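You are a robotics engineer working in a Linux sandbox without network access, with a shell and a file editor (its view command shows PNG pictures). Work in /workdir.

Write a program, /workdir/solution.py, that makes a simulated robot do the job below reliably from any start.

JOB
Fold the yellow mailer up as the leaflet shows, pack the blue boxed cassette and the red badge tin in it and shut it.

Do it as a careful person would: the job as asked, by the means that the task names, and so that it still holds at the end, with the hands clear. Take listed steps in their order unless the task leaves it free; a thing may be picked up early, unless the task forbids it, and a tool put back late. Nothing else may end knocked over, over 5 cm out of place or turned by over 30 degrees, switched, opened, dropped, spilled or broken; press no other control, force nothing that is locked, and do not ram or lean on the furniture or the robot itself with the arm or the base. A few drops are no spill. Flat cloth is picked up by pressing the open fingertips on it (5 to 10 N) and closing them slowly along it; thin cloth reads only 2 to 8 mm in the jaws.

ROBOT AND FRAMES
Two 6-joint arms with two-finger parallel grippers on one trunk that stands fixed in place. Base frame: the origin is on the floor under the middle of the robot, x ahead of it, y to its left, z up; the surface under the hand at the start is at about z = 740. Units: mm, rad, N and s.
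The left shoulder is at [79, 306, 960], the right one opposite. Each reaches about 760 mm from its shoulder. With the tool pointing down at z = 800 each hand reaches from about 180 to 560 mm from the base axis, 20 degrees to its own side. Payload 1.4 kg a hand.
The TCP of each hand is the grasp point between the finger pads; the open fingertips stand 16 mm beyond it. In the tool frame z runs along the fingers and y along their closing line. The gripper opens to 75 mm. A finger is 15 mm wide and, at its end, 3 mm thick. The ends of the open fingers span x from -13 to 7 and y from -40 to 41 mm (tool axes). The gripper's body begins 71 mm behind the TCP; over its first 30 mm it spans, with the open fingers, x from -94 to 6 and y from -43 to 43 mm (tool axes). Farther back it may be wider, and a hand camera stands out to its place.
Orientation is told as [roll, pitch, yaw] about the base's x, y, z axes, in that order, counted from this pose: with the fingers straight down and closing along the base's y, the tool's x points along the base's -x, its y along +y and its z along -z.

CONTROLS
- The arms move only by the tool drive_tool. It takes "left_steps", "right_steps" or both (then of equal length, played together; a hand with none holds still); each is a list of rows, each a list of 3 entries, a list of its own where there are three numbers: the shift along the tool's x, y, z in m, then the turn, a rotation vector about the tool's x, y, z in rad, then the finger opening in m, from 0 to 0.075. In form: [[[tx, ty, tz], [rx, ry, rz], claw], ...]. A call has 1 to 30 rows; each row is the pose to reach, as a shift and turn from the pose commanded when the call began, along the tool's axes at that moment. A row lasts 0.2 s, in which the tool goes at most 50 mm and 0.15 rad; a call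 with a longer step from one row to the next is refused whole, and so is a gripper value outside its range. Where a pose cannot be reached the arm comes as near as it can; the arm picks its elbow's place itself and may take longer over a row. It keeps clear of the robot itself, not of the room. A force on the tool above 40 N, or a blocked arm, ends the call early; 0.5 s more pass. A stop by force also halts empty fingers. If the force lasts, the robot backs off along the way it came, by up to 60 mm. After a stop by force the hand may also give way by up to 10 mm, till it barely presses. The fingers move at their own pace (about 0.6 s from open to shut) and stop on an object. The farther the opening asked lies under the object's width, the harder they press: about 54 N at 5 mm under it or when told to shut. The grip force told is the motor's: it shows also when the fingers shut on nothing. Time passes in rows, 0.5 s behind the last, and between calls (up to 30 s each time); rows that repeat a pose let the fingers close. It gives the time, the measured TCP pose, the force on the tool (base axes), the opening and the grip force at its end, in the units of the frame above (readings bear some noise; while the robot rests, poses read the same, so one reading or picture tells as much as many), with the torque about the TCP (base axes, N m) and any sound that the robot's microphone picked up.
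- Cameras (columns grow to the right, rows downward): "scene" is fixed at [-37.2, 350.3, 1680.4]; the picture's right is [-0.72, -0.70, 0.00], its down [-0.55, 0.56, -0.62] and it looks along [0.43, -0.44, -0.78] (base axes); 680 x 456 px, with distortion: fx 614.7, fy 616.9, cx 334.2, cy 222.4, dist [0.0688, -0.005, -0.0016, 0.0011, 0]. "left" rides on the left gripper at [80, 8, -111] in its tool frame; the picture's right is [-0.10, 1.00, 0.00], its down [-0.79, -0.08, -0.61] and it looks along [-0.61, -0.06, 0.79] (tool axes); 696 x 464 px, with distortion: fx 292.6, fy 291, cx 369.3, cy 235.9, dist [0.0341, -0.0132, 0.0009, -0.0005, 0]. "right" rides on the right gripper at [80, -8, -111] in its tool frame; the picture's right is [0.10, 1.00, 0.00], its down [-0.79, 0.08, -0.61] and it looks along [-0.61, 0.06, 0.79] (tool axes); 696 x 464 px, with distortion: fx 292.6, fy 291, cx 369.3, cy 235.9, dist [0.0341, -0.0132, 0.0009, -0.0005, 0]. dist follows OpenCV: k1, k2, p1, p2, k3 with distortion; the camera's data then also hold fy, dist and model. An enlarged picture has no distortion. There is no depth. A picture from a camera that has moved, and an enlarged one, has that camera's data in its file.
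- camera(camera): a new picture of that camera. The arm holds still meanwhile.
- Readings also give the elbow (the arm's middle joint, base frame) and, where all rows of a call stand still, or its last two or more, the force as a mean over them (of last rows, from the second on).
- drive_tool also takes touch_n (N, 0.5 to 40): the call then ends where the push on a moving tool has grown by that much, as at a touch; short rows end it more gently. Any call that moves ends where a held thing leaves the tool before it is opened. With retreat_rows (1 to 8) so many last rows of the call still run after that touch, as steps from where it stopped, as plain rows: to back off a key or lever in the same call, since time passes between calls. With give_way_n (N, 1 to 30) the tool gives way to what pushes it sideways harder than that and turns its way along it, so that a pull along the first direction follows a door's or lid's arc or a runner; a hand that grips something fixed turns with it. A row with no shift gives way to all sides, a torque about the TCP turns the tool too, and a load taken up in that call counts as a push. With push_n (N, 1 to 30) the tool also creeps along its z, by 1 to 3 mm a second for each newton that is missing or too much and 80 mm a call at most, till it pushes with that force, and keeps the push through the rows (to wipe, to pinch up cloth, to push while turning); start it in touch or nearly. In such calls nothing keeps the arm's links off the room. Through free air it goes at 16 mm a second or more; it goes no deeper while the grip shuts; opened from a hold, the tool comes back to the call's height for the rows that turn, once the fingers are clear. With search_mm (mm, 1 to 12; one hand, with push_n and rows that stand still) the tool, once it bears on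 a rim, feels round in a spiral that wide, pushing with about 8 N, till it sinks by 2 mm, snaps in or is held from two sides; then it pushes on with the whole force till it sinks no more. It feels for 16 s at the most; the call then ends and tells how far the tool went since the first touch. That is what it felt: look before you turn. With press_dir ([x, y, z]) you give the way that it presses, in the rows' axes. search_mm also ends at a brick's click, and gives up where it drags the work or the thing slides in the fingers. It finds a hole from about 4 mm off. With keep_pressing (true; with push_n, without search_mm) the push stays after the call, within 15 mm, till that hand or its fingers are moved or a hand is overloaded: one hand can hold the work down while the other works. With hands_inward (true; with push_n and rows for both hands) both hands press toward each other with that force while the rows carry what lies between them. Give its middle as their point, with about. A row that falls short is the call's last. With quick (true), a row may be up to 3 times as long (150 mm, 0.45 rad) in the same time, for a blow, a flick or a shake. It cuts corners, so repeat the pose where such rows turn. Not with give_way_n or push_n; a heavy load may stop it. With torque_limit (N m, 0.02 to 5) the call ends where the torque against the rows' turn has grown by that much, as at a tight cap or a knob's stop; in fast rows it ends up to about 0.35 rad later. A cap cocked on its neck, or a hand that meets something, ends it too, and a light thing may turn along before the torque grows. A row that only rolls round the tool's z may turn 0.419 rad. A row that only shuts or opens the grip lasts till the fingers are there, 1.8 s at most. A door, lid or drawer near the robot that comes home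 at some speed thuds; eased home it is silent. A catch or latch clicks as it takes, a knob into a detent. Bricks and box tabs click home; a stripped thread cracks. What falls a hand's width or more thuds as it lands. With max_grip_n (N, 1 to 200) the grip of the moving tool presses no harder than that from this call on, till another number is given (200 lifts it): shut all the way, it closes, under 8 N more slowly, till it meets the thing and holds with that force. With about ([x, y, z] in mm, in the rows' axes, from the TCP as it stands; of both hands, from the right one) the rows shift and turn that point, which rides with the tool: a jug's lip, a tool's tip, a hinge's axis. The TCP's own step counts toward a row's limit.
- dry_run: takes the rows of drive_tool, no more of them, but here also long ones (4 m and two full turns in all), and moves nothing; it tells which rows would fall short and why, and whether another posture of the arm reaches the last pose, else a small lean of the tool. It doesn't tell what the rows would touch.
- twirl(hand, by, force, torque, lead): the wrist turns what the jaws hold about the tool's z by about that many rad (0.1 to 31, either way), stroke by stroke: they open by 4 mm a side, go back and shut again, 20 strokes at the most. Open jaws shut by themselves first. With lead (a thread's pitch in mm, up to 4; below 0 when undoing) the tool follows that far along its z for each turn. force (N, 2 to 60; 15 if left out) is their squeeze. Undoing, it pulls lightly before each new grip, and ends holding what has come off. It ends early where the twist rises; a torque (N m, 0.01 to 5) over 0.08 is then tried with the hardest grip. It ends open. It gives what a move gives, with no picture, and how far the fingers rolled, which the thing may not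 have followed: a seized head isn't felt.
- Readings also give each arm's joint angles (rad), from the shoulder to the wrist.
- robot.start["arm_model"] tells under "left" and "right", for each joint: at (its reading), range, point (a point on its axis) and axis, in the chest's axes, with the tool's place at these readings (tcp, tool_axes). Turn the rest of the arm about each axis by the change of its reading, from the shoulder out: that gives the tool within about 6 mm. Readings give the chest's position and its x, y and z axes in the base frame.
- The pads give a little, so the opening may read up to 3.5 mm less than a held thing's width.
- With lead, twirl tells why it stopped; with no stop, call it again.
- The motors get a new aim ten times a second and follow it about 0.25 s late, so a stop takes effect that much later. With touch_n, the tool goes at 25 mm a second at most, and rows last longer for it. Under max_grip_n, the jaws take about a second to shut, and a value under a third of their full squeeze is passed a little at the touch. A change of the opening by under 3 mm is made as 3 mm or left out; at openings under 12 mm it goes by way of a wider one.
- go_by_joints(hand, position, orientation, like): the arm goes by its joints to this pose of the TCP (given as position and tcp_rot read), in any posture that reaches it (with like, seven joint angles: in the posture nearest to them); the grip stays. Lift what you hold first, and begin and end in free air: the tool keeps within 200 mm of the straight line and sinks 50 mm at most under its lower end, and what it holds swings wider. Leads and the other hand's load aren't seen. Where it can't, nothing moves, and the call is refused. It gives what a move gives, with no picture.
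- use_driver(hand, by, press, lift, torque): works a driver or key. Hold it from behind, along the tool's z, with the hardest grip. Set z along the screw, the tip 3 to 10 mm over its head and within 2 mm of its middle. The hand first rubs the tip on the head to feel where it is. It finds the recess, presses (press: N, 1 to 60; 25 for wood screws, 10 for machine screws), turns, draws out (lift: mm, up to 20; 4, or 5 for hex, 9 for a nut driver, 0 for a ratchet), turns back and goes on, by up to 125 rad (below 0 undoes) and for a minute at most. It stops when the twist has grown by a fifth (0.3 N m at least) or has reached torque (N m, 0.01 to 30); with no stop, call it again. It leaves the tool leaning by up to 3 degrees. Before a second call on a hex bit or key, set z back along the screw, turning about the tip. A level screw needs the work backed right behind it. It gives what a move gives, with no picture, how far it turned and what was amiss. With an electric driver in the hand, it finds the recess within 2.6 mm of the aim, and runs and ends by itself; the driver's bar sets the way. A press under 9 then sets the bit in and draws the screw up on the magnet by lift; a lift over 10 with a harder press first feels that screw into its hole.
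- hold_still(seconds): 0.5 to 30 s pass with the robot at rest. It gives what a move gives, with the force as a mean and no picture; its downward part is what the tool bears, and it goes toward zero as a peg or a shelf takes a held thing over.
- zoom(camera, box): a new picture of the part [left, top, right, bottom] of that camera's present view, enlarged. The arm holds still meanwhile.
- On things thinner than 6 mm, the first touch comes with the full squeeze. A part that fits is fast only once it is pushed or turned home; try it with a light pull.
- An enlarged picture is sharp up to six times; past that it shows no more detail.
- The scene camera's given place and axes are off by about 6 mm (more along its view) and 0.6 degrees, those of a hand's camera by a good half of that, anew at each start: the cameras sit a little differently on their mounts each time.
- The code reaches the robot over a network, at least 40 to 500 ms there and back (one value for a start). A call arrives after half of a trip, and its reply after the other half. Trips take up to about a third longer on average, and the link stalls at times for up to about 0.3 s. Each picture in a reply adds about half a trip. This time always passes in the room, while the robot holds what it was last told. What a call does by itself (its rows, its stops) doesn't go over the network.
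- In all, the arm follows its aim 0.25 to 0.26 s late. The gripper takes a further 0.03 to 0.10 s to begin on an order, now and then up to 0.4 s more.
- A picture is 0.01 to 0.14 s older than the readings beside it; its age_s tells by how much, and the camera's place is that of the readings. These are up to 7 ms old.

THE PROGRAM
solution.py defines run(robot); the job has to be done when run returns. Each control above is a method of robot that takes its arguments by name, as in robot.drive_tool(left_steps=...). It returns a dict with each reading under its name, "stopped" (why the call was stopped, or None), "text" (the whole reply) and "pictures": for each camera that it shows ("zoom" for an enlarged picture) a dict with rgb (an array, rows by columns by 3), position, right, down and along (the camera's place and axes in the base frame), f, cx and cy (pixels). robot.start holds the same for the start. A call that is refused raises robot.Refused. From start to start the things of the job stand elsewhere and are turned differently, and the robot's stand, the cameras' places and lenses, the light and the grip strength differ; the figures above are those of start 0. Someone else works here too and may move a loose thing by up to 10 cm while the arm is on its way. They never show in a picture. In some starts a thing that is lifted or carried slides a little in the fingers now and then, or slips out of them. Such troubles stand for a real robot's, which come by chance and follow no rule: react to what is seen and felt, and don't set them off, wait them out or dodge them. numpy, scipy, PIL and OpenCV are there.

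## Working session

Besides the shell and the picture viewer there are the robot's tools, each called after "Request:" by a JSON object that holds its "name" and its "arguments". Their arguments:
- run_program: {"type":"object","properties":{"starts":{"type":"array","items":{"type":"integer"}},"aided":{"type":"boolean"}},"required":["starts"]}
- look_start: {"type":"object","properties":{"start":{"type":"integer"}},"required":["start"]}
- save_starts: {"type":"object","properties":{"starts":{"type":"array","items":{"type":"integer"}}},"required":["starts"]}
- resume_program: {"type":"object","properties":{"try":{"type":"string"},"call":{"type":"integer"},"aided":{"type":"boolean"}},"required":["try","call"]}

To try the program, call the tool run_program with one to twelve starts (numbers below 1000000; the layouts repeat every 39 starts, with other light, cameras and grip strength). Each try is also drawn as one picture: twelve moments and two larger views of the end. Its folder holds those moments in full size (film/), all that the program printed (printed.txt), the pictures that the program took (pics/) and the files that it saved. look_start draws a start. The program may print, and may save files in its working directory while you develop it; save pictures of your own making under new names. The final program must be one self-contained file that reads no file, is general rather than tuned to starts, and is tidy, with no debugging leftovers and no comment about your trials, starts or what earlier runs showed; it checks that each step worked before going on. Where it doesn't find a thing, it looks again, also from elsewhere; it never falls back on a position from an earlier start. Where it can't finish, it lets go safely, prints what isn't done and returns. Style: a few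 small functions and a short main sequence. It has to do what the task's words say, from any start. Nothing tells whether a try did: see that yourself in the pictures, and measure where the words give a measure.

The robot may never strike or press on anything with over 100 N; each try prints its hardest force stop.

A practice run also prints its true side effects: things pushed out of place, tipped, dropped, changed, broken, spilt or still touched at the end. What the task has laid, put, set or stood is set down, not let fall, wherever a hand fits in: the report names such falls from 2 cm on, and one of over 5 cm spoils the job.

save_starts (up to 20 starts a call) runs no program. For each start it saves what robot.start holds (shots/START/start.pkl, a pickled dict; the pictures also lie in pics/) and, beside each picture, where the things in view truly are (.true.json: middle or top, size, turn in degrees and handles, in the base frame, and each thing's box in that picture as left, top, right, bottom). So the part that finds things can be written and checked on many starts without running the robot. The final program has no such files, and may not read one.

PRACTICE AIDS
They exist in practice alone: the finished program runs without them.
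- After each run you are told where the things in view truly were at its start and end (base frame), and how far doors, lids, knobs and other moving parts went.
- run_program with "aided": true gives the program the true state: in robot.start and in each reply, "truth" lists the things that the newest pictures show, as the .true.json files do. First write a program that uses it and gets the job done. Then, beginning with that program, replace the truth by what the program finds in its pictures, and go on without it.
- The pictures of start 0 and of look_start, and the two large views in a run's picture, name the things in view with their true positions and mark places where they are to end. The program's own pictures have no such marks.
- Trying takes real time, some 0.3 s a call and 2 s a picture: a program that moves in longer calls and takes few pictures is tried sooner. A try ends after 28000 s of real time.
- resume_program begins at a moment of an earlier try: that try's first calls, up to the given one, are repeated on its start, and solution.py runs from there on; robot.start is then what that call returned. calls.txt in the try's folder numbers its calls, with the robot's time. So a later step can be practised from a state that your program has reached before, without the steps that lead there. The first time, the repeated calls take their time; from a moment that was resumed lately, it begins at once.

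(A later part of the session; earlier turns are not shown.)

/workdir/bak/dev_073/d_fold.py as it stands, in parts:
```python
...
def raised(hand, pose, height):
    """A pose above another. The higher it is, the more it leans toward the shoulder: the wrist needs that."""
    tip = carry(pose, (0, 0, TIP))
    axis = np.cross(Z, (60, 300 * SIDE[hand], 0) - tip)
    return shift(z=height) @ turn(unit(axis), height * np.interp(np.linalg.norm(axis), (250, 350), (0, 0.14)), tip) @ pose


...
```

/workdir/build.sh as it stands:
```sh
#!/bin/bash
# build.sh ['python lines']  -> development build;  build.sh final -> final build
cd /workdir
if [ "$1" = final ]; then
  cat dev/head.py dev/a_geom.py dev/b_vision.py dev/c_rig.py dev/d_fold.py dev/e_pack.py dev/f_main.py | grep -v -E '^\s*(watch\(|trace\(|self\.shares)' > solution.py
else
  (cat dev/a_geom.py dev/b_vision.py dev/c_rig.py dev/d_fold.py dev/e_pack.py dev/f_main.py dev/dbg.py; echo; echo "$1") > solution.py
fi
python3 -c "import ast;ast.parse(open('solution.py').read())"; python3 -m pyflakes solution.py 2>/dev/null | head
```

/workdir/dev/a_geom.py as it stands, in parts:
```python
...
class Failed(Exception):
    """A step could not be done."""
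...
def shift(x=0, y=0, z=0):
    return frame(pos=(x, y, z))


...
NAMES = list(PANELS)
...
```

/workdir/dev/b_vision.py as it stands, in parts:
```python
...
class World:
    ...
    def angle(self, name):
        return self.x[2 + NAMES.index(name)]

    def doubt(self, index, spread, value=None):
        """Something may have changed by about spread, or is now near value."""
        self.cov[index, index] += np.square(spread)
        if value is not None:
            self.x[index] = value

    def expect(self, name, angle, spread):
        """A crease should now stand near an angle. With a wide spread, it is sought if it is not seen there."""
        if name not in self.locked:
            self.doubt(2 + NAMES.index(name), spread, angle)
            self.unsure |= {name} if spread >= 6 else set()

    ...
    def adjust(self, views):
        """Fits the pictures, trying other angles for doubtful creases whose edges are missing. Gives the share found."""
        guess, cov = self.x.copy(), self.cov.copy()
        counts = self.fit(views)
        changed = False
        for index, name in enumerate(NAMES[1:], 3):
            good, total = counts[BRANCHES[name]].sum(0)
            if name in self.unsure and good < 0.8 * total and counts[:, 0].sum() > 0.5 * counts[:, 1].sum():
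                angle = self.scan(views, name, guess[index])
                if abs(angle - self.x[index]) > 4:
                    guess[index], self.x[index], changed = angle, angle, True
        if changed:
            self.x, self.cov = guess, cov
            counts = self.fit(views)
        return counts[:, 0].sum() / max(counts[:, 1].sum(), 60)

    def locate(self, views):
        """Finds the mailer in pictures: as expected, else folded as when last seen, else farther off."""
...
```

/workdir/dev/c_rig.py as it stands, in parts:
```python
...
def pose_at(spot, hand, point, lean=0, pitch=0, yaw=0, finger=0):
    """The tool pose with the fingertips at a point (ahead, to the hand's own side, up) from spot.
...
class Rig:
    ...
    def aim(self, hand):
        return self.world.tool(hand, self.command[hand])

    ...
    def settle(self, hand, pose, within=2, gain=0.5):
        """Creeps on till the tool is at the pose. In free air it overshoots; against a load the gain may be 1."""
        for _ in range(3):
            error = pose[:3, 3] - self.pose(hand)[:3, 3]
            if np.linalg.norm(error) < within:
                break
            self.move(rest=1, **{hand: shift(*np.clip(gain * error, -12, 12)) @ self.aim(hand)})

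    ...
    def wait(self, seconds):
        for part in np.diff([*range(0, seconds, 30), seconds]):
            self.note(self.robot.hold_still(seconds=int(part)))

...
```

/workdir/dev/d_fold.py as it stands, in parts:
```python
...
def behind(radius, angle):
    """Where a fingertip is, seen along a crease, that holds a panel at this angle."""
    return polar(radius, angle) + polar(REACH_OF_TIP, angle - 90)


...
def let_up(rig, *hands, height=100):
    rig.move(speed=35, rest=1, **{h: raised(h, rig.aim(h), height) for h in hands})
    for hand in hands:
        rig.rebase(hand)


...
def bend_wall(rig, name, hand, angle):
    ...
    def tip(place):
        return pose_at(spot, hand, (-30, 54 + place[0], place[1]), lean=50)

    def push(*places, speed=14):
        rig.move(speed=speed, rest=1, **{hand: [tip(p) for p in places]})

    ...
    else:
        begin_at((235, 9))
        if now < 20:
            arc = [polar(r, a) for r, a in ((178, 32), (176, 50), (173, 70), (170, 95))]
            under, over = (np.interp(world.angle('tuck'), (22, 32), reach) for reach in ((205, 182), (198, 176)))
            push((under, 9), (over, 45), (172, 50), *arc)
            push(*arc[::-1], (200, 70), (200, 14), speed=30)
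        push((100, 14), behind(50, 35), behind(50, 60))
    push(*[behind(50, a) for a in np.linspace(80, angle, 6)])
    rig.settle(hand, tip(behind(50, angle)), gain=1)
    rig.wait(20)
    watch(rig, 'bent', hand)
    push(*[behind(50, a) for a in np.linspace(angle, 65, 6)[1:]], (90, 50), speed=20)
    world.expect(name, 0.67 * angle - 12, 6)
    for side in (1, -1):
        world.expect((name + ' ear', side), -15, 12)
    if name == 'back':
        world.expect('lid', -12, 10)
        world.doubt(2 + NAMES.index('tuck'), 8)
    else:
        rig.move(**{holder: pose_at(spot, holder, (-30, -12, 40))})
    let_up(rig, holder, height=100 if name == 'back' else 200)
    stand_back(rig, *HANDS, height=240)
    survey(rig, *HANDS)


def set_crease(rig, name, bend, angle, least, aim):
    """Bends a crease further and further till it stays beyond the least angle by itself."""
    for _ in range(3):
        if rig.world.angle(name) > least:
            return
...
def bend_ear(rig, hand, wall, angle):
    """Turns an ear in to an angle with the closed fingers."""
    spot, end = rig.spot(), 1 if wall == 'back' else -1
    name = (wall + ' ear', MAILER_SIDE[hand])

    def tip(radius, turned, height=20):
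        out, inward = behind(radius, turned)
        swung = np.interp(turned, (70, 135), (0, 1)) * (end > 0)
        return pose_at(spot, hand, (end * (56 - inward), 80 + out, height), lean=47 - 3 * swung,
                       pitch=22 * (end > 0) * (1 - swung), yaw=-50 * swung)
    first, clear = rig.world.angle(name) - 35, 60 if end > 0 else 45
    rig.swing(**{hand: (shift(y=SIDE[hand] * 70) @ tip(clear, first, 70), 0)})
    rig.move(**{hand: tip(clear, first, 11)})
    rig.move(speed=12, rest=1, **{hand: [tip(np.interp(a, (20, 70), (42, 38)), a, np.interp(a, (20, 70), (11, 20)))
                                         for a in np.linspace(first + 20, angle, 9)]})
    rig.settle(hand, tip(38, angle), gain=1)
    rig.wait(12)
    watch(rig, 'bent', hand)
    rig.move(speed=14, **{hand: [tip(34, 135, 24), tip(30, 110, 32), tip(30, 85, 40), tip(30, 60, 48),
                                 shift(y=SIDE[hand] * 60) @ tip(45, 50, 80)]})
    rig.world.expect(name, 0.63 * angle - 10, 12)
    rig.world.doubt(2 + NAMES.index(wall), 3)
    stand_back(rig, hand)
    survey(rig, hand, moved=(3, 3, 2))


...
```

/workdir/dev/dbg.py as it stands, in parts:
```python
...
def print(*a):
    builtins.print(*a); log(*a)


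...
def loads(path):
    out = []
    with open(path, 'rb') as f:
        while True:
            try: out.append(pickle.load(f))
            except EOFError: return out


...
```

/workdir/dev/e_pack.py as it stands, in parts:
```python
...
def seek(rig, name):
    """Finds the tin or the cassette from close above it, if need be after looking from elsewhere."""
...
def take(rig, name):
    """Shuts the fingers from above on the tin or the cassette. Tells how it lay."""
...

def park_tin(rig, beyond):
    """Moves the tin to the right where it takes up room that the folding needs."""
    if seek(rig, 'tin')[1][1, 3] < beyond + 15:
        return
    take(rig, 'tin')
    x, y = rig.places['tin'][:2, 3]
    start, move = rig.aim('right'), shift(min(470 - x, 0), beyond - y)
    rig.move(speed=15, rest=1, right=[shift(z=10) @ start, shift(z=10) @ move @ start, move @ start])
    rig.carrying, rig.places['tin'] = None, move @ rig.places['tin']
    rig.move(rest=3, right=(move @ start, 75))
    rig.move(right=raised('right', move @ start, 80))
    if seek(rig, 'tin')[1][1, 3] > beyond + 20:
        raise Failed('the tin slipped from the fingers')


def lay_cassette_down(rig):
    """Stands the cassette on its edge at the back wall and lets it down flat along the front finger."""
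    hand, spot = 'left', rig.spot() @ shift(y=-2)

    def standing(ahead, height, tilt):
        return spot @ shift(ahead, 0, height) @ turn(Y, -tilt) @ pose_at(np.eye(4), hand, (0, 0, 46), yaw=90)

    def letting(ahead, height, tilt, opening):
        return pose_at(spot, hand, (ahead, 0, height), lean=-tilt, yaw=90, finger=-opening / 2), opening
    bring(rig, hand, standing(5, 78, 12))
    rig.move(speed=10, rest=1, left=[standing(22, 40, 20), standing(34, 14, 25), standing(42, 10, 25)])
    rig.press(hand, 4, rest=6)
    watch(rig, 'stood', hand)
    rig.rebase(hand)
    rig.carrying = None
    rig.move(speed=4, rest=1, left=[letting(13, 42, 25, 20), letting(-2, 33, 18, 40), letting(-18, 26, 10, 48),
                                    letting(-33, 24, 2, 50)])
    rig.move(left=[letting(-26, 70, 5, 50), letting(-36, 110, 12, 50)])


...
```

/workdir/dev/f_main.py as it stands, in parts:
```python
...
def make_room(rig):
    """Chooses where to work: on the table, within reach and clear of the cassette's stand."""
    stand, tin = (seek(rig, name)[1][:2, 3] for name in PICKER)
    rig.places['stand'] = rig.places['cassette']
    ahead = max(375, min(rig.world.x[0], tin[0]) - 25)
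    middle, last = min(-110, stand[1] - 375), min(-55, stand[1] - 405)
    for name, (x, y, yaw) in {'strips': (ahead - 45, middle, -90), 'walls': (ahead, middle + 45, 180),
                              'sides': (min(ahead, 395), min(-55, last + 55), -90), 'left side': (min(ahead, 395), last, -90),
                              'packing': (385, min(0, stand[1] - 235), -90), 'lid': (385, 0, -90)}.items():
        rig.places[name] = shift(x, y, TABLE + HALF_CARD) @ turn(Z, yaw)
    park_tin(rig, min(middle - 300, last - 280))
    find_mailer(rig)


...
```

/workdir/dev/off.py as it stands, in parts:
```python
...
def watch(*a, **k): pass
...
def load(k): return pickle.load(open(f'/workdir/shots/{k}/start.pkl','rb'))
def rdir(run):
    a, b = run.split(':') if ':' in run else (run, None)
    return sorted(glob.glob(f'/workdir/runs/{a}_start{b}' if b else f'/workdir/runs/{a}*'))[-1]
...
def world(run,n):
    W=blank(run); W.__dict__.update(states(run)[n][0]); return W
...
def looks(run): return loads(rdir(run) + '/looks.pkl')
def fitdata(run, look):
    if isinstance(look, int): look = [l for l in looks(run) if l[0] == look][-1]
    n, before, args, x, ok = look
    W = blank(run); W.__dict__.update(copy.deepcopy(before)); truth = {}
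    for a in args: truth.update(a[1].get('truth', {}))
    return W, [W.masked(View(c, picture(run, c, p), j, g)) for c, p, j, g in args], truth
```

```bash
cd /workdir && python3 - <<'E'
import json,glob
for s in range(39):
    T={}
    for f in glob.glob(f'shots/{s}/pics/*.true.json'):
        for t in json.load(open(f))['things']: T[t['name']]=t
    m,c,t=(T.get(k) for k in ('yellow mailer','blue boxed cassette','red badge tin'))
    mx,my=m['centre'][:2]; sx,sy=c['centre'][:2]; tx,ty=t['centre'][:2]
    ahead=max(375,min(mx,tx)-25); middle=min(-110,sy-375); last=min(-55,sy-405)
    beyond=min(middle-300,last-280)
    park=ty>=beyond+15
    px,py=(min(tx,470),beyond) if park else (tx,ty)
    print(s,'mailer',(mx,my,m['yaw']),'stand',(sx,sy),'tin',(tx,ty),'ahead',ahead,'walls y',middle+45,'beyond',beyond,'park' if park else 'stay','dx',px-(ahead-30),'dy',(middle+45-309)-(py+25),'edge',(sy+ty)/2-600)
E
```

```text
0 mailer (363.0, -133.0, -58.0) stand (447.0, 196.0) tin (370.0, -445.0) ahead 375 walls y -134.0 beyond -489.0 park dx 25.0 dy 21.0 edge -724.5
1 mailer (380.0, -99.0, -87.0) stand (346.0, 243.0) tin (313.0, -359.0) ahead 375 walls y -87.0 beyond -442.0 park dx -32.0 dy 21.0 edge -658.0
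2 mailer (376.0, 76.0, -71.0) stand (451.0, 380.0) tin (403.0, -278.0) ahead 375 walls y -65 beyond -410 park dx 58.0 dy 11 edge -549.0
3 mailer (367.0, 29.0, -87.0) stand (410.0, 371.0) tin (366.0, -248.0) ahead 375 walls y -65 beyond -410 park dx 21.0 dy 11 edge -538.5
4 mailer (367.0, -10.0, -101.0) stand (406.0, 311.0) tin (371.0, -336.0) ahead 375 walls y -65 beyond -410 park dx 26.0 dy 11 edge -612.5
5 mailer (405.0, -147.0, -15.0) stand (447.0, 256.0) tin (368.0, -365.0) ahead 375 walls y -74.0 beyond -429.0 park dx 23.0 dy 21.0 edge -654.5
6 mailer (462.0, -41.0, -73.0) stand (520.0, 282.0) tin (484.0, -416.0) ahead 437.0 walls y -65 beyond -410 stay dx 77.0 dy 17.0 edge -667.0
7 mailer (464.0, 51.0, -108.0) stand (552.0, 429.0) tin (472.0, -216.0) ahead 439.0 walls y -65 beyond -410 park dx 61.0 dy 11 edge -493.5
8 mailer (365.0, -71.0, -120.0) stand (392.0, 234.0) tin (362.0, -399.0) ahead 375 walls y -96.0 beyond -451.0 park dx 17.0 dy 21.0 edge -682.5
9 mailer (363.0, 49.0, -86.0) stand (443.0, 321.0) tin (386.0, -299.0) ahead 375 walls y -65 beyond -410 park dx 41.0 dy 11 edge -589.0
10 mailer (455.0, -43.0, -44.0) stand (530.0, 365.0) tin (460.0, -258.0) ahead 430.0 walls y -65 beyond -410 park dx 60.0 dy 11 edge -546.5
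11 mailer (430.0, 15.0, -125.0) stand (484.0, 333.0) tin (458.0, -343.0) ahead 405.0 walls y -65 beyond -410 park dx 83.0 dy 11 edge -605.0
12 mailer (349.0, 81.0, -126.0) stand (390.0, 349.0) tin (408.0, -276.0) ahead 375 walls y -65 beyond -410 park dx 63.0 dy 11 edge -563.5
13 mailer (407.0, 22.0, -157.0) stand (438.0, 248.0) tin (407.0, -373.0) ahead 382.0 walls y -82.0 beyond -437.0 park dx 55.0 dy 21.0 edge -662.5
14 mailer (394.0, -43.0, -81.0) stand (457.0, 252.0) tin (470.0, -392.0) ahead 375 walls y -78.0 beyond -433.0 park dx 125.0 dy 21.0 edge -670.0
15 mailer (406.0, -122.0, 36.0) stand (392.0, 268.0) tin (368.0, -374.0) ahead 375 walls y -65 beyond -417.0 park dx 23.0 dy 18.0 edge -653.0
16 mailer (447.0, 15.0, -74.0) stand (453.0, 312.0) tin (429.0, -327.0) ahead 404.0 walls y -65 beyond -410 park dx 55.0 dy 11 edge -607.5
17 mailer (438.0, 22.0, 37.0) stand (420.0, 410.0) tin (420.0, -220.0) ahead 395.0 walls y -65 beyond -410 park dx 55.0 dy 11 edge -505.0
18 mailer (389.0, -47.0, -106.0) stand (413.0, 271.0) tin (386.0, -360.0) ahead 375 walls y -65 beyond -414.0 park dx 41.0 dy 15.0 edge -644.5
19 mailer (392.0, 98.0, -156.0) stand (422.0, 346.0) tin (379.0, -292.0) ahead 375 walls y -65 beyond -410 park dx 34.0 dy 11 edge -573.0
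20 mailer (469.0, -95.0, -80.0) stand (525.0, 244.0) tin (519.0, -387.0) ahead 444.0 walls y -86.0 beyond -441.0 park dx 56.0 dy 21.0 edge -671.5
21 mailer (351.0, -12.0, -36.0) stand (450.0, 334.0) tin (360.0, -277.0) ahead 375 walls y -65 beyond -410 park dx 15.0 dy 11 edge -571.5
22 mailer (356.0, 80.0, -65.0) stand (430.0, 365.0) tin (390.0, -293.0) ahead 375 walls y -65 beyond -410 park dx 45.0 dy 11 edge -564.0
23 mailer (382.0, -60.0, -65.0) stand (457.0, 204.0) tin (435.0, -437.0) ahead 375 walls y -126.0 beyond -481.0 park dx 90.0 dy 21.0 edge -716.5
24 mailer (274.0, 66.0, -81.0) stand (363.0, 383.0) tin (346.0, -272.0) ahead 375 walls y -65 beyond -410 park dx 1.0 dy 11 edge -544.5
25 mailer (329.0, -99.0, -85.0) stand (396.0, 200.0) tin (367.0, -422.0) ahead 375 walls y -130.0 beyond -485.0 park dx 22.0 dy 21.0 edge -711.0
26 mailer (375.0, 167.0, -133.0) stand (446.0, 437.0) tin (392.0, -231.0) ahead 375 walls y -65 beyond -410 park dx 47.0 dy 11 edge -497.0
27 mailer (435.0, -22.0, -82.0) stand (502.0, 267.0) tin (429.0, -361.0) ahead 404.0 walls y -65 beyond -418.0 park dx 55.0 dy 19.0 edge -647.0
28 mailer (349.0, -12.0, -26.0) stand (334.0, 305.0) tin (337.0, -291.0) ahead 375 walls y -65 beyond -410 park dx -8.0 dy 11 edge -593.0
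29 mailer (422.0, 157.0, -115.0) stand (425.0, 418.0) tin (388.0, -240.0) ahead 375 walls y -65 beyond -410 park dx 43.0 dy 11 edge -511.0
30 mailer (438.0, -67.0, -87.0) stand (536.0, 225.0) tin (486.0, -379.0) ahead 413.0 walls y -105.0 beyond -460.0 park dx 87.0 dy 21.0 edge -677.0
31 mailer (406.0, -71.0, -112.0) stand (493.0, 260.0) tin (435.0, -313.0) ahead 381.0 walls y -70.0 beyond -425.0 park dx 84.0 dy 21.0 edge -626.5
32 mailer (363.0, 146.0, -149.0) stand (392.0, 425.0) tin (403.0, -228.0) ahead 375 walls y -65 beyond -410 park dx 58.0 dy 11 edge -501.5
33 mailer (416.0, -60.0, -119.0) stand (432.0, 247.0) tin (439.0, -417.0) ahead 391.0 walls y -83.0 beyond -438.0 park dx 78.0 dy 21.0 edge -685.0
34 mailer (396.0, -31.0, -48.0) stand (410.0, 252.0) tin (387.0, -364.0) ahead 375 walls y -78.0 beyond -433.0 park dx 42.0 dy 21.0 edge -656.0
35 mailer (385.0, -88.0, -107.0) stand (408.0, 231.0) tin (409.0, -434.0) ahead 375 walls y -99.0 beyond -454.0 park dx 64.0 dy 21.0 edge -701.5
36 mailer (381.0, -47.0, -151.0) stand (342.0, 178.0) tin (320.0, -380.0) ahead 375 walls y -152.0 beyond -507.0 park dx -25.0 dy 21.0 edge -701.0
37 mailer (484.0, 30.0, -121.0) stand (524.0, 368.0) tin (461.0, -248.0) ahead 436.0 walls y -65 beyond -410 park dx 55.0 dy 11 edge -540.0
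38 mailer (422.0, -80.0, -135.0) stand (437.0, 193.0) tin (362.0, -369.0) ahead 375 walls y -137.0 beyond -492.0 park dx 17.0 dy 21.0 edge -688.0
```

```bash
cd /workdir && python3 - <<'E'
import re
p='dev/e_pack.py'; s=open(p).read()
old=s[s.index('def park_tin'):s.index('def lay_cassette_down')]
new='''def park_tin(rig, x, y):
    """Moves the tin to a place that the folding does not need, unless it lies beyond that already."""
    def is_clear(slack):
        place = seek(rig, 'tin')[1]
        return place[0, 3] > x - slack and place[1, 3] < y + slack
    if is_clear(15):
        return
    take(rig, 'tin')
    start, move = rig.aim('right'), shift(*(x, y) - rig.places['tin'][:2, 3])
    rig.move(speed=15, rest=1, right=[shift(z=10) @ start, shift(z=10) @ move @ start, move @ start])
    rig.carrying, rig.places['tin'] = None, move @ rig.places['tin']
    rig.move(rest=3, right=(move @ start, 75))
    rig.move(right=raised('right', move @ start, 80))
    if not is_clear(20):
        raise Failed('the tin slipped from the fingers')


'''
s=s.replace(old,new); open(p,'w').write(s)
p='dev/f_main.py'; s=open(p).read()
s=s.replace("park_tin(rig, min(middle - 300, last - 280))","park_tin(rig, ahead + 55, min(middle - 300, last - 280))")
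open(p,'w').write(s)
p='dev/d_fold.py'; s=open(p).read()
old=s[s.index("    push(*[behind(50, a) for a in np.linspace(80, angle, 6)])"):s.index("    let_up(rig, holder, height=100 if name == 'back' else 200)")]
print(old)
new='''        world.expect('lid', -12, 10)
        world.doubt(2 + NAMES.index('tuck'), 8)
    world.expect(name, 0.67 * angle - 12, 6)
    for side in (1, -1):
        world.expect((name + ' ear', side), -15, 12)
    push(*[behind(50, a) for a in np.linspace(80, angle, 6)])
    rig.settle(hand, tip(behind(50, angle)), gain=1)
    rig.wait(20)
    watch(rig, 'bent', hand)
    push(*[behind(50, a) for a in np.linspace(angle, 65, 6)[1:]], (90, 50), speed=20)
    if name == 'front':
        rig.move(**{holder: pose_at(spot, holder, (-30, -12, 40))})
'''
s=s.replace(old,new)
old="""    rig.move(**{hand: tip(clear, first, 11)})
"""
s=s.replace(old, old+"""    rig.world.expect(name, 0.63 * angle - 10, 12)
    rig.world.doubt(2 + NAMES.index(wall), 3)
""")
s=s.replace("""tip(45, 50, 80)]})
    rig.world.expect(name, 0.63 * angle - 10, 12)
    rig.world.doubt(2 + NAMES.index(wall), 3)
""","""tip(45, 50, 80)]})
""")
open(p,'w').write(s)
E
diff -r bak/dev_076 dev; cat dev/off.py; ls runs/074_start* -d; ls runs/072_start* -d; nproc
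```

```text
    push(*[behind(50, a) for a in np.linspace(80, angle, 6)])
    rig.settle(hand, tip(behind(50, angle)), gain=1)
    rig.wait(20)
    watch(rig, 'bent', hand)
    push(*[behind(50, a) for a in np.linspace(angle, 65, 6)[1:]], (90, 50), speed=20)
    world.expect(name, 0.67 * angle - 12, 6)
    for side in (1, -1):
        world.expect((name + ' ear', side), -15, 12)
    if name == 'back':
        world.expect('lid', -12, 10)
        world.doubt(2 + NAMES.index('tuck'), 8)
    else:
        rig.move(**{holder: pose_at(spot, holder, (-30, -12, 40))})

diff -r bak/dev_076/d_fold.py dev/d_fold.py
252a253,257
>         world.expect('lid', -12, 10)
>         world.doubt(2 + NAMES.index('tuck'), 8)
>     world.expect(name, 0.67 * angle - 12, 6)
>     for side in (1, -1):
>         world.expect((name + ' ear', side), -15, 12)
258,264c263
<     world.expect(name, 0.67 * angle - 12, 6)
<     for side in (1, -1):
<         world.expect((name + ' ear', side), -15, 12)
<     if name == 'back':
<         world.expect('lid', -12, 10)
<         world.doubt(2 + NAMES.index('tuck'), 8)
<     else:
---
>     if name == 'front':
314a314,315
>     rig.world.expect(name, 0.63 * angle - 10, 12)
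>     rig.world.doubt(2 + NAMES.index(wall), 3)
322,323d322
<     rig.world.expect(name, 0.63 * angle - 10, 12)
<     rig.world.doubt(2 + NAMES.index(wall), 3)
diff -r bak/dev_076/e_pack.py dev/e_pack.py
99,101c99,104
< def park_tin(rig, beyond):
<     """Moves the tin to the right where it takes up room that the folding needs."""
<     if seek(rig, 'tin')[1][1, 3] < beyond + 15:
---
> def park_tin(rig, x, y):
>     """Moves the tin to a place that the folding does not need, unless it lies beyond that already."""
>     def is_clear(slack):
>         place = seek(rig, 'tin')[1]
>         return place[0, 3] > x - slack and place[1, 3] < y + slack
>     if is_clear(15):
104,105c107
<     x, y = rig.places['tin'][:2, 3]
<     start, move = rig.aim('right'), shift(min(470 - x, 0), beyond - y)
---
>     start, move = rig.aim('right'), shift(*(x, y) - rig.places['tin'][:2, 3])
110c112
<     if seek(rig, 'tin')[1][1, 3] > beyond + 20:
---
>     if not is_clear(20):
diff -r bak/dev_076/f_main.py dev/f_main.py
50c50
<     park_tin(rig, min(middle - 300, last - 280))
---
>     park_tin(rig, ahead + 55, min(middle - 300, last - 280))
"""offline helpers: exec the dev modules, load a start"""
import pickle, sys, glob, os
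for f in ('a_geom','b_vision','c_rig','d_fold','e_pack','f_main'):
    exec(compile(open(f'/workdir/dev/{f}.py').read(), f, 'exec'))
_src = open('/workdir/dev/dbg.py').read()
exec(_src[:_src.index('class Spy')].replace("open('log.txt', 'a') if __name__ != '__main__' else None", 'None').replace('def print(', 'def _print('))
def trace(*a): pass
def watch(*a, **k): pass
def truly(*a): pass
def load(k): return pickle.load(open(f'/workdir/shots/{k}/start.pkl','rb'))
def rdir(run):
    a, b = run.split(':') if ':' in run else (run, None)
    return sorted(glob.glob(f'/workdir/runs/{a}_start{b}' if b else f'/workdir/runs/{a}*'))[-1]
def moves(run): return loads(rdir(run) + '/moves.pkl')
def jacobian(ch,q):
    links=ch.links(q); now=links[-1]@ch.tool
    axes=np.array([t[:3,:3]@a for t,a in zip(links,ch.axes)])
    arms=now[:3,3]-np.array([carry(t,p) for t,p in zip(links,ch.points)])
    return np.hstack([np.cross(axes,arms)/1000,axes]).T
_ST = {}
def states(run):
    if run not in _ST: _ST[run] = {n: (w, r) for n, w, r in loads(rdir(run) + '/states.pkl')}
    return _ST[run]
def blank(run): return World(pickle.load(open(rdir(run) + '/start.pkl','rb')))
def world(run,n):
    W=blank(run); W.__dict__.update(states(run)[n][0]); return W
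def show(run,calls,hand=None,local=True):
    for m in moves(run):
        if m['n'] in calls:
            W=world(run,m['n']-1)
            B=inv(W.box()@turn(Z,-90*np.round(W.x[2]/90))) if local else shift(z=-740)
            for h in ([hand] if hand else m['moved']):
                P=B@W.tool(h,m['joints'][h]); A=B@W.tool(h,m['command'][h]); g=m['raw'][h+'_finger_gap']/2
                print(m['n'],h[0],'tips',carry(P,[(1.5,-g,TIP),(1.5,g,TIP)]).ravel().round(),'lead',(carry(A,(0,0,TIP))-carry(P,(0,0,TIP))).round(),rotvec(A@inv(P)).round(),'F',np.round(m['raw'][h+'_ft_force']),m['opts'].get('push_n',''),m['out'] or '')
def picture(run, camera, pic):
    if not pic['call']: return pickle.load(open(rdir(run) + '/start.pkl','rb'))['pictures'][camera]
    calls = [int(l.split()[0]) for l in open(rdir(run) + '/calls.txt') if l.split()[-1] in ('camera', 'zoom')]
    files = sorted((f for f in glob.glob(rdir(run) + '/pics/*.png') if int(os.path.basename(f).split('_')[0])), key=lambda f: int(os.path.basename(f).split('_')[0]))
    f = files[len(files) - len(calls) + calls.index(pic['call'])]
    assert camera in f, (f, camera)
    return pic | {'rgb': cv2.imread(f)[..., ::-1]}
def looks(run): return loads(rdir(run) + '/looks.pkl')
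def fitdata(run, look):
    if isinstance(look, int): look = [l for l in looks(run) if l[0] == look][-1]
    n, before, args, x, ok = look
    W = blank(run); W.__dict__.update(copy.deepcopy(before)); truth = {}
    for a in args: truth.update(a[1].get('truth', {}))
    return W, [W.masked(View(c, picture(run, c, p), j, g)) for c, p, j, g in args], truth
runs/074_start107
runs/074_start20
runs/074_start29
runs/074_start59
runs/074_start68
runs/074_start98
runs/072_start52
runs/072_start80
runs/072_start81
runs/072_start82
runs/072_start83
runs/072_start84
runs/072_start85
runs/072_start86
runs/072_start87
runs/072_start88
runs/072_start89
runs/072_start90
2
```

```bash
cd /workdir && cat > /tmp/t_rec.py <<'E'
exec(open('/workdir/dev/off.py').read())
import time
for run in sys.argv[1:]:
    steps=[s for s in loads(rdir(run)+'/steps.pkl') if s[1]=='STEP']
    n0,n1=steps[4][0],steps[5][0]
    L=[l for l in looks(run) if n0<l[0]<=n1]
    after=[l for l in L if len(l[2])==2][0]
    prev=[l for l in L if l[0]<after[0]][-1]
    for mode in ('as is','unsure'):
        W,views,truth=fitdata(run,after)
        W.x[W.FOLDS]=prev[3][W.FOLDS]; W.seen=W.x[W.FOLDS].copy(); W.unsure=set()
        W.cov=prev[1]['cov'].copy()
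        W.doubt(np.arange(3),(8,8,4))
        if mode=='unsure':
            for name in NAMES[1:]: W.expect(name,W.angle(name),6)
        t=time.time(); ok=W.locate(views)
        print(run,mode,ok,W.shares,round(time.time()-t),(W.x[:3]-after[3][:3]).round(),(W.x[3:19]-after[3][3:19]).round(),flush=True)
E
(timeout 280 python3 /tmp/t_rec.py 072:80 072:81 072:82 > /tmp/o1 2>&1 & timeout 280 python3 /tmp/t_rec.py 072:83 072:84 072:85 > /tmp/o2 2>&1; wait); cat /tmp/o1 /tmp/o2; python3 -c "
exec(open('/workdir/dev/off.py').read()); print(NAMES)"
```

```text
072:80 as is False [46, 46] 3 [-4. -2. -1.] [  1. -85.  27.   6.  -0.  15.   0.   0.  -0.  -0.   0.  25.   0.   0.   0.   1.]
072:80 unsure False [46, 46] 2 [-4. -2. -1.] [  1. -85.  27.   6.  -0.  15.   0.   0.  -0.  -0.   0.  25.   0.   0.   0.   1.]
072:81 as is False [41, 39] 3 [-5. -3. -1.] [  2. -86.  25.   7.  -0.  15.   0.   0.  -0.  -0.  -0.  28.   0.   0.   0.   1.]
072:81 unsure False [40, 42] 3 [-5. -3. -1.] [  2. -86.  25.   7.  -0.  15.   0.   0.  -0.  -0.  -0.  28.   0.   0.   0.   1.]
072:82 as is False [49, 49] 2 [-6. -2. -0.] [  2. -86.  31.   6.   0.  15.   0.   0.  -0.  -0.  -0.  29.   0.   0.   0.   0.]
072:82 unsure False [49, 48] 2 [-6. -2. -0.] [  2. -86.  31.   6.   0.  15.   0.   0.  -0.  -0.  -0.  29.   0.   0.   0.   0.]
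072:83 as is False [42, 42] 3 [-3. -2. -0.] [  0. -87.  26.   9.  -0.  15.  -0.  -0.   0.   0.   0.  27.   0.   0.  -0.   0.]
072:83 unsure False [43, 41] 2 [-3. -2. -0.] [  0. -87.  26.   9.  -0.  15.  -0.  -0.   0.   0.   0.  27.   0.   0.  -0.   0.]
072:84 as is False [39, 39] 3 [-4. -1. -0.] [  1. -88.  30.   5.  -0.  15.   0.   0.  -0.   0.  -0.  33.   0.   0.   0.   0.]
072:84 unsure False [39, 39] 3 [-4. -1. -0.] [  1. -88.  30.   5.  -0.  15.   0.   0.  -0.   0.  -0.  33.   0.   0.   0.   0.]
072:85 as is False [39, 39] 2 [-1. -1. -0.] [  2. -87.  23.   6.  -0.  15.   0.   0.  -0.  -0.   0.  28.   0.   0.   0.   0.]
072:85 unsure False [39, 39] 2 [-1. -1. -0.] [  2. -87.  23.   6.  -0.  15.   0.   0.  -0.  -0.   0.  28.   0.   0.   0.   0.]
['base', 'front', 'back', 'lid', 'tuck', ('front ear', 1), ('back ear', 1), ('wing', 1), ('outer', 1), ('top', 1), ('inner', 1), ('front ear', -1), ('back ear', -1), ('wing', -1), ('outer', -1), ('top', -1), ('inner', -1)]
```

```bash
cd /workdir && sed -i 's/counts\[:, 0\].sum() > 0.5 \* counts\[:, 1\].sum()/counts[:, 0].sum() > 0.33 * counts[:, 1].sum()/' dev/b_vision.py && grep -n "0.33 \* counts" dev/b_vision.py && sed -i "s/for mode in ('as is','unsure')/for mode in ('unsure',)/" /tmp/t_rec.py && (timeout 280 python3 /tmp/t_rec.py 072:80 072:81 072:82 072:86 072:87 > /tmp/o1 2>&1 & timeout 280 python3 /tmp/t_rec.py 072:83 072:84 072:85 072:88 072:89 > /tmp/o2 2>&1; wait); cat /tmp/o1 /tmp/o2
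```

```text
277:            if name in self.unsure and good < 0.8 * total and counts[:, 0].sum() > 0.33 * counts[:, 1].sum():
072:80 unsure True [67, 67] 14 [ 1. -2.  0.] [  0. -19.  27.   0.  -0.  15.  -0.  -0.  -0.  -0.  -0.   9.  40.   1.  -1.  -0.]
072:81 unsure True [73, 71] 12 [ 2. -1. -0.] [  1. -14.  22.  -6.  -0.  15.  -0.   0.  -0.  -0.   0.   7.  28.   2.  -2.  -1.]
072:82 unsure True [72, 72] 12 [ 0. -7. -0.] [  1. -19.  32. -15.   0.  15.  -0.   0.  -0.  -0.   0.  15.  11.   2.  -1.  -1.]
072:86 unsure True [75, 73] 11 [-1. -5. -1.] [ -0. -16.  26. -10.  -0.  15.   1.   0.   0.  -0.   0.  10.  49.   1.  -1.  -1.]
072:87 unsure True [71, 71] 12 [ 1. -6. -1.] [  0. -19.  31. -11.   0.  15.   0.   0.  -0.  -0.   0.  10.  53.   2.  -0.  -0.]
072:83 unsure True [74, 74] 14 [ 1. -3. -1.] [  1. -14.  21.  -5.  -0.  15.   0.   0.  -0.  -0.   1.   7.  45.   2.  -1.  -1.]
072:84 unsure True [69, 69] 14 [-2. -3. -1.] [  1. -22.  30.   1.  -0.  15.  -0.   0.  -0.  -0.   1. 136.  46.   1.  -1.  -0.]
072:85 unsure True [72, 72] 14 [-0. -1. -1.] [  1. -14.  19.   1.  -0.  15.   0.   0.  -0.  -0.  -0.   8.  55.   1.  -1.  -0.]
072:88 unsure True [73, 73] 15 [-0. -2. -1.] [  1. -13.  19.  -5.  -0.  15.   0.   0.  -0.  -0.  -0.  11.  52.   1.  -1.  -0.]
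072:89 unsure True [66, 66] 11 [-1. -3. -1.] [  1. -15.  22.  -4.  -0.  15.   0.   0.   0.  -0.   0.  28.  41.   2.  -1.  -1.]
```

```bash
cd /workdir && cp bak/dev_076/b_vision.py dev/b_vision.py && ./build.sh 'STEPS[5:]=[]' && cat dev/head.py dev/a_geom.py
```

```text
"""Folds a roll-end mailer, packs the cassette and the badge tin in it, and shuts it.

A model of the mailer's panels is fitted to the cameras' pictures, together with the errors of the arms and the
cameras. Each step works from that model, checks its result, and is tried again where it failed.
"""
from contextlib import suppress

import cv2
import numpy as np
from scipy.ndimage import map_coordinates
from scipy.optimize import minimize
from scipy.spatial.transform import Rotation

X, Y, Z = np.eye(3)
TABLE = 740.0
HALF_CARD = 1.4


class Failed(Exception):
    """A step could not be done."""


# ---------------------------------------------------------------- frames (4 x 4; mm, degrees)

def unit(v):
    return np.asarray(v, float) / np.linalg.norm(v)


def frame(rot=None, pos=(0, 0, 0)):
    t = np.eye(4)
    t[:3, :3] = np.eye(3) if rot is None else rot
    t[:3, 3] = pos
    return t


def shift(x=0, y=0, z=0):
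    return frame(pos=(x, y, z))


def turn(axis, angle, about=(0, 0, 0)):
    rot = cv2.Rodrigues(np.asarray(axis, float) * np.radians(angle))[0]
    return frame(rot, about - rot @ about)


def twist(v):
    """The small move given by a shift (mm) and a rotation vector (degrees)."""
    return frame(cv2.Rodrigues(np.radians(v[3:]))[0], v[:3])


def inv(t):
    return frame(t[:3, :3].T, -t[:3, :3].T @ t[:3, 3])


def carry(t, points):
    return np.asarray(points, float) @ t[:3, :3].T + t[:3, 3]


def rotvec(t):
    return Rotation.from_matrix(t[:3, :3]).as_rotvec(degrees=True)


def apart(a, b):
    """Distance and angle between two frames."""
    return np.linalg.norm(a[:3, 3] - b[:3, 3]), np.linalg.norm(rotvec(inv(a) @ b))


def block(xs, ys, zs):
    return np.array([(x, y, z) for x in xs for y in ys for z in zs], float)


def polar(radius, angle):
    return radius * np.array([np.cos(np.radians(angle)), np.sin(np.radians(angle))])


def between(a, b, part):
    d = inv(a) @ b
    return a @ twist(np.r_[d[:3, 3], rotvec(d)] * part)


# ---------------------------------------------------------------- the mailer's die cut

def mirrored(half):
    return half + [(-x, y) for x, y in half[::-1] if x]


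def die_cut():
    """Panel name -> parent, point on its crease, the crease's axis, outline in the flat blank.

    The blank's x runs along the box to its right, y toward the lid. Outlines run anticlockwise.
    """
    notch = [(11, -115.5), (10, -111), (7.7, -107.6), (4.4, -105.3), (0, -104.4)][::-1]
    panels = {
        'base': (None, (0, 0), X, mirrored([(83.2, -54), (83.2, 54)])),
        'front': ('base', (0, -54), -X, mirrored(notch + [(80, -115.5), (80, -54)])),
        'back': ('base', (0, 54), X, mirrored([(80, 54), (80, 114.8)])),
        'lid': ('back', (0, 114.8), X, mirrored([(72, 114.8), (72, 219.5)])),
        'tuck': ('lid', (0, 219.5), X, mirrored([(68, 219.5), (68, 250), (66.5, 260.2), (62, 268),
                                                 (56.4, 272), (50, 274.5), (42, 275.2)]))}
    ear = [(80, 58), (126.3, 58), (130, 62), (130, 97.8), (105, 112), (80, 113.3)]
    wing = [(72, 117.5), (81, 119), (88.6, 122), (98, 128.2), (109.2, 139.6), (121.5, 156.8),
            (124.6, 162.3), (124.5, 195), (72, 213.4)]
    sides = {'front ear': ('front', 80, [(x, -y) for x, y in ear[::-1]]),
             'back ear': ('back', 80, ear),
             'wing': ('lid', 72, wing),
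             'outer': ('base', 83.2, [(83.2, -55.6), (144.4, -55.6), (144.4, 55.6), (83.2, 55.6)]),
             'top': ('outer', 144.4, [(144.4, -52), (151, -52), (151, 52), (144.4, 52)]),
             'inner': ('top', 151, [(151, -51.8), (210.5, -48.6), (210.5, 48.6), (151, 51.8)])}
    for s in (1, -1):
        for name, (parent, x, outline) in sides.items():
            panels[name, s] = ((parent, s) if parent in sides else parent, (s * x, 0), -s * Y,
                               [(s * u, v) for u, v in outline[::s]])
    return {name: (parent, np.array([*point, 0.0]), axis, np.array(outline, float))
            for name, (parent, point, axis, outline) in panels.items()}


PANELS = die_cut()
NAMES = list(PANELS)


def branch(name):
    """The numbers of a panel and of all that hang on it."""
    return [NAMES.index(name)] + [k for child in NAMES if PANELS[child][0] == name for k in branch(child)]


BRANCHES = {name: branch(name) for name in NAMES}
OUTLINES = {name: np.pad(panel[3], ((0, 0), (0, 1))) for name, panel in PANELS.items()}
SLOTS = [np.array([(x - 2.7, y - 11.6), (x - 2.7, y + 11.6), (x + 2.7, y + 11.6), (x + 2.7, y - 11.6)])
         for x in (-77, 77) for y in (-28.5, 28.5)]


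def panel_map():
    """Which panel lies where in the flat blank: 2 cells a millimetre, -1 for none."""
    cells = np.full((1200, 1200), -1, np.int16)
    for k, (*_, outline) in enumerate(PANELS.values()):
        cv2.fillPoly(cells, [np.round(outline * 2 + 600).astype(np.int32)], k)
    return cells


PANEL_MAP = panel_map()


def panel_at(points):
    cell = np.clip(np.nan_to_num(points[..., :2]) * 2 + 600.5, 0, 1199).astype(int)
    return PANEL_MAP[cell[..., 1], cell[..., 0]]


CARD_POINTS = np.array([(x, y, 0.0) for x in range(-203, 210, 14) for y in range(-108, 275, 14)])
CARD_POINTS = CARD_POINTS[panel_at(CARD_POINTS) >= 0]
CARD_OWNER = panel_at(CARD_POINTS)


def edge_samples():
    """Points along the panels' edges, their outward normals, their panels, and the panels beyond."""
    found = []
    outlines = [(k, p[3]) for k, p in enumerate(PANELS.values())] + [(0, slot) for slot in SLOTS]
    for k, outline in outlines:
        for a, b in zip(outline, np.roll(outline, -1, 0)):
            count = int(np.linalg.norm(b - a) / 5 + 0.3)
            normal = unit([b[1] - a[1], a[0] - b[0], 0])
            found += [(np.r_[a + (b - a) * (i + 0.5) / count, 0], normal, k) for i in range(count)]
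    points, normals, owner = map(np.array, zip(*found))
    beyond = panel_at(points + normals)
    return points, normals, owner, np.where(beyond == owner, -1, beyond)


EDGE_POINTS, EDGE_NORMALS, EDGE_OWNER, EDGE_BEYOND = edge_samples()


def folded(base, angles):
    """Each panel's frame, which takes points of the flat blank to where they are now."""
    frames = {'base': base}
    for name, angle in zip(NAMES[1:], angles):
        parent, point, axis, _ = PANELS[name]
        frames[name] = frames[parent] @ turn(axis, angle, point)
    return frames


# ---------------------------------------------------------------- arms

TOOL_DOWN = np.diag([-1.0, 1.0, -1.0])
JOINTS = [0, 1, 3, 4, 5, 6]
TIP = 15.5


def read_pose(reply, hand):
    rot = Rotation.from_euler('xyz', reply[hand + '_tcp_rot']).as_matrix() @ TOOL_DOWN
    return frame(rot, reply[hand + '_position'])


def hand_hulls(gap):
    """Convex pieces of a hand in its tool frame: two fingers, the body, the wrist, the camera."""
    finger = np.array([(7, 0, 16), (7, 3, 16), (-4, 0, 16), (-4, 3, 16), (7, 0, -71), (7, 25, -71),
                       (7, 25, -58), (-78, 0, -58), (-78, 25, -58), (-95, 0, -71), (-95, 25, -71)], float)
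    return [(finger + (0, gap / 2, 0)) * (1, s, 1) for s in (1, -1)] + [
        block((-95, 7), (-45, 45), (-101, -61)), block((-76, -12), (-32, 32), (-260, -101)),
        block((62, 102), (-24, 24), (-135, -95)), block((-12, 70), (-12, 12), (-135, -112))]


class Chain:
    """One arm's kinematics; angles in degrees."""

    def __init__(self, model, chest):
        self.zero = np.degrees(model['at'])[JOINTS]
        self.limits = np.degrees(model['range'])[JOINTS].T
        self.points = np.array(model['point'])[JOINTS] + chest
        self.axes = np.array([unit(model['axis'][j]) for j in JOINTS])
        rot = Rotation.from_matrix(np.transpose(model['tool_axes'])).as_matrix()
        self.tool = frame(rot, np.add(model['tcp'], chest))

    def links(self, q):
        frames = [np.eye(4)]
        for axis, angle, point in zip(self.axes, q - self.zero, self.points):
            frames.append(frames[-1] @ turn(axis, angle, point))
        return frames[1:]

    def pose(self, q):
        return self.links(q)[-1] @ self.tool

    def solve(self, goal, q):
        """Joint angles that reach a pose, sought from q on, and by how much they miss it."""
        for _ in range(40):
            links = self.links(q)
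            now = links[-1] @ self.tool
            error = np.r_[(goal[:3, 3] - now[:3, 3]) / 4, rotvec(goal @ inv(now))]
            if abs(error).max() < 0.005:
                break
            axes = np.array([t[:3, :3] @ a for t, a in zip(links, self.axes)])
            arms = now[:3, 3] - np.array([carry(t, p) for t, p in zip(links, self.points)])
            jac = np.hstack([np.radians(np.cross(axes, arms)) / 4, axes]).T
            step = np.linalg.solve(jac.T @ jac + 1e-3 * np.eye(6), jac.T @ error)
            q = np.clip(q + step * min(1, 25 / abs(step).max()), *self.limits)
        return q, abs(error).max()
```

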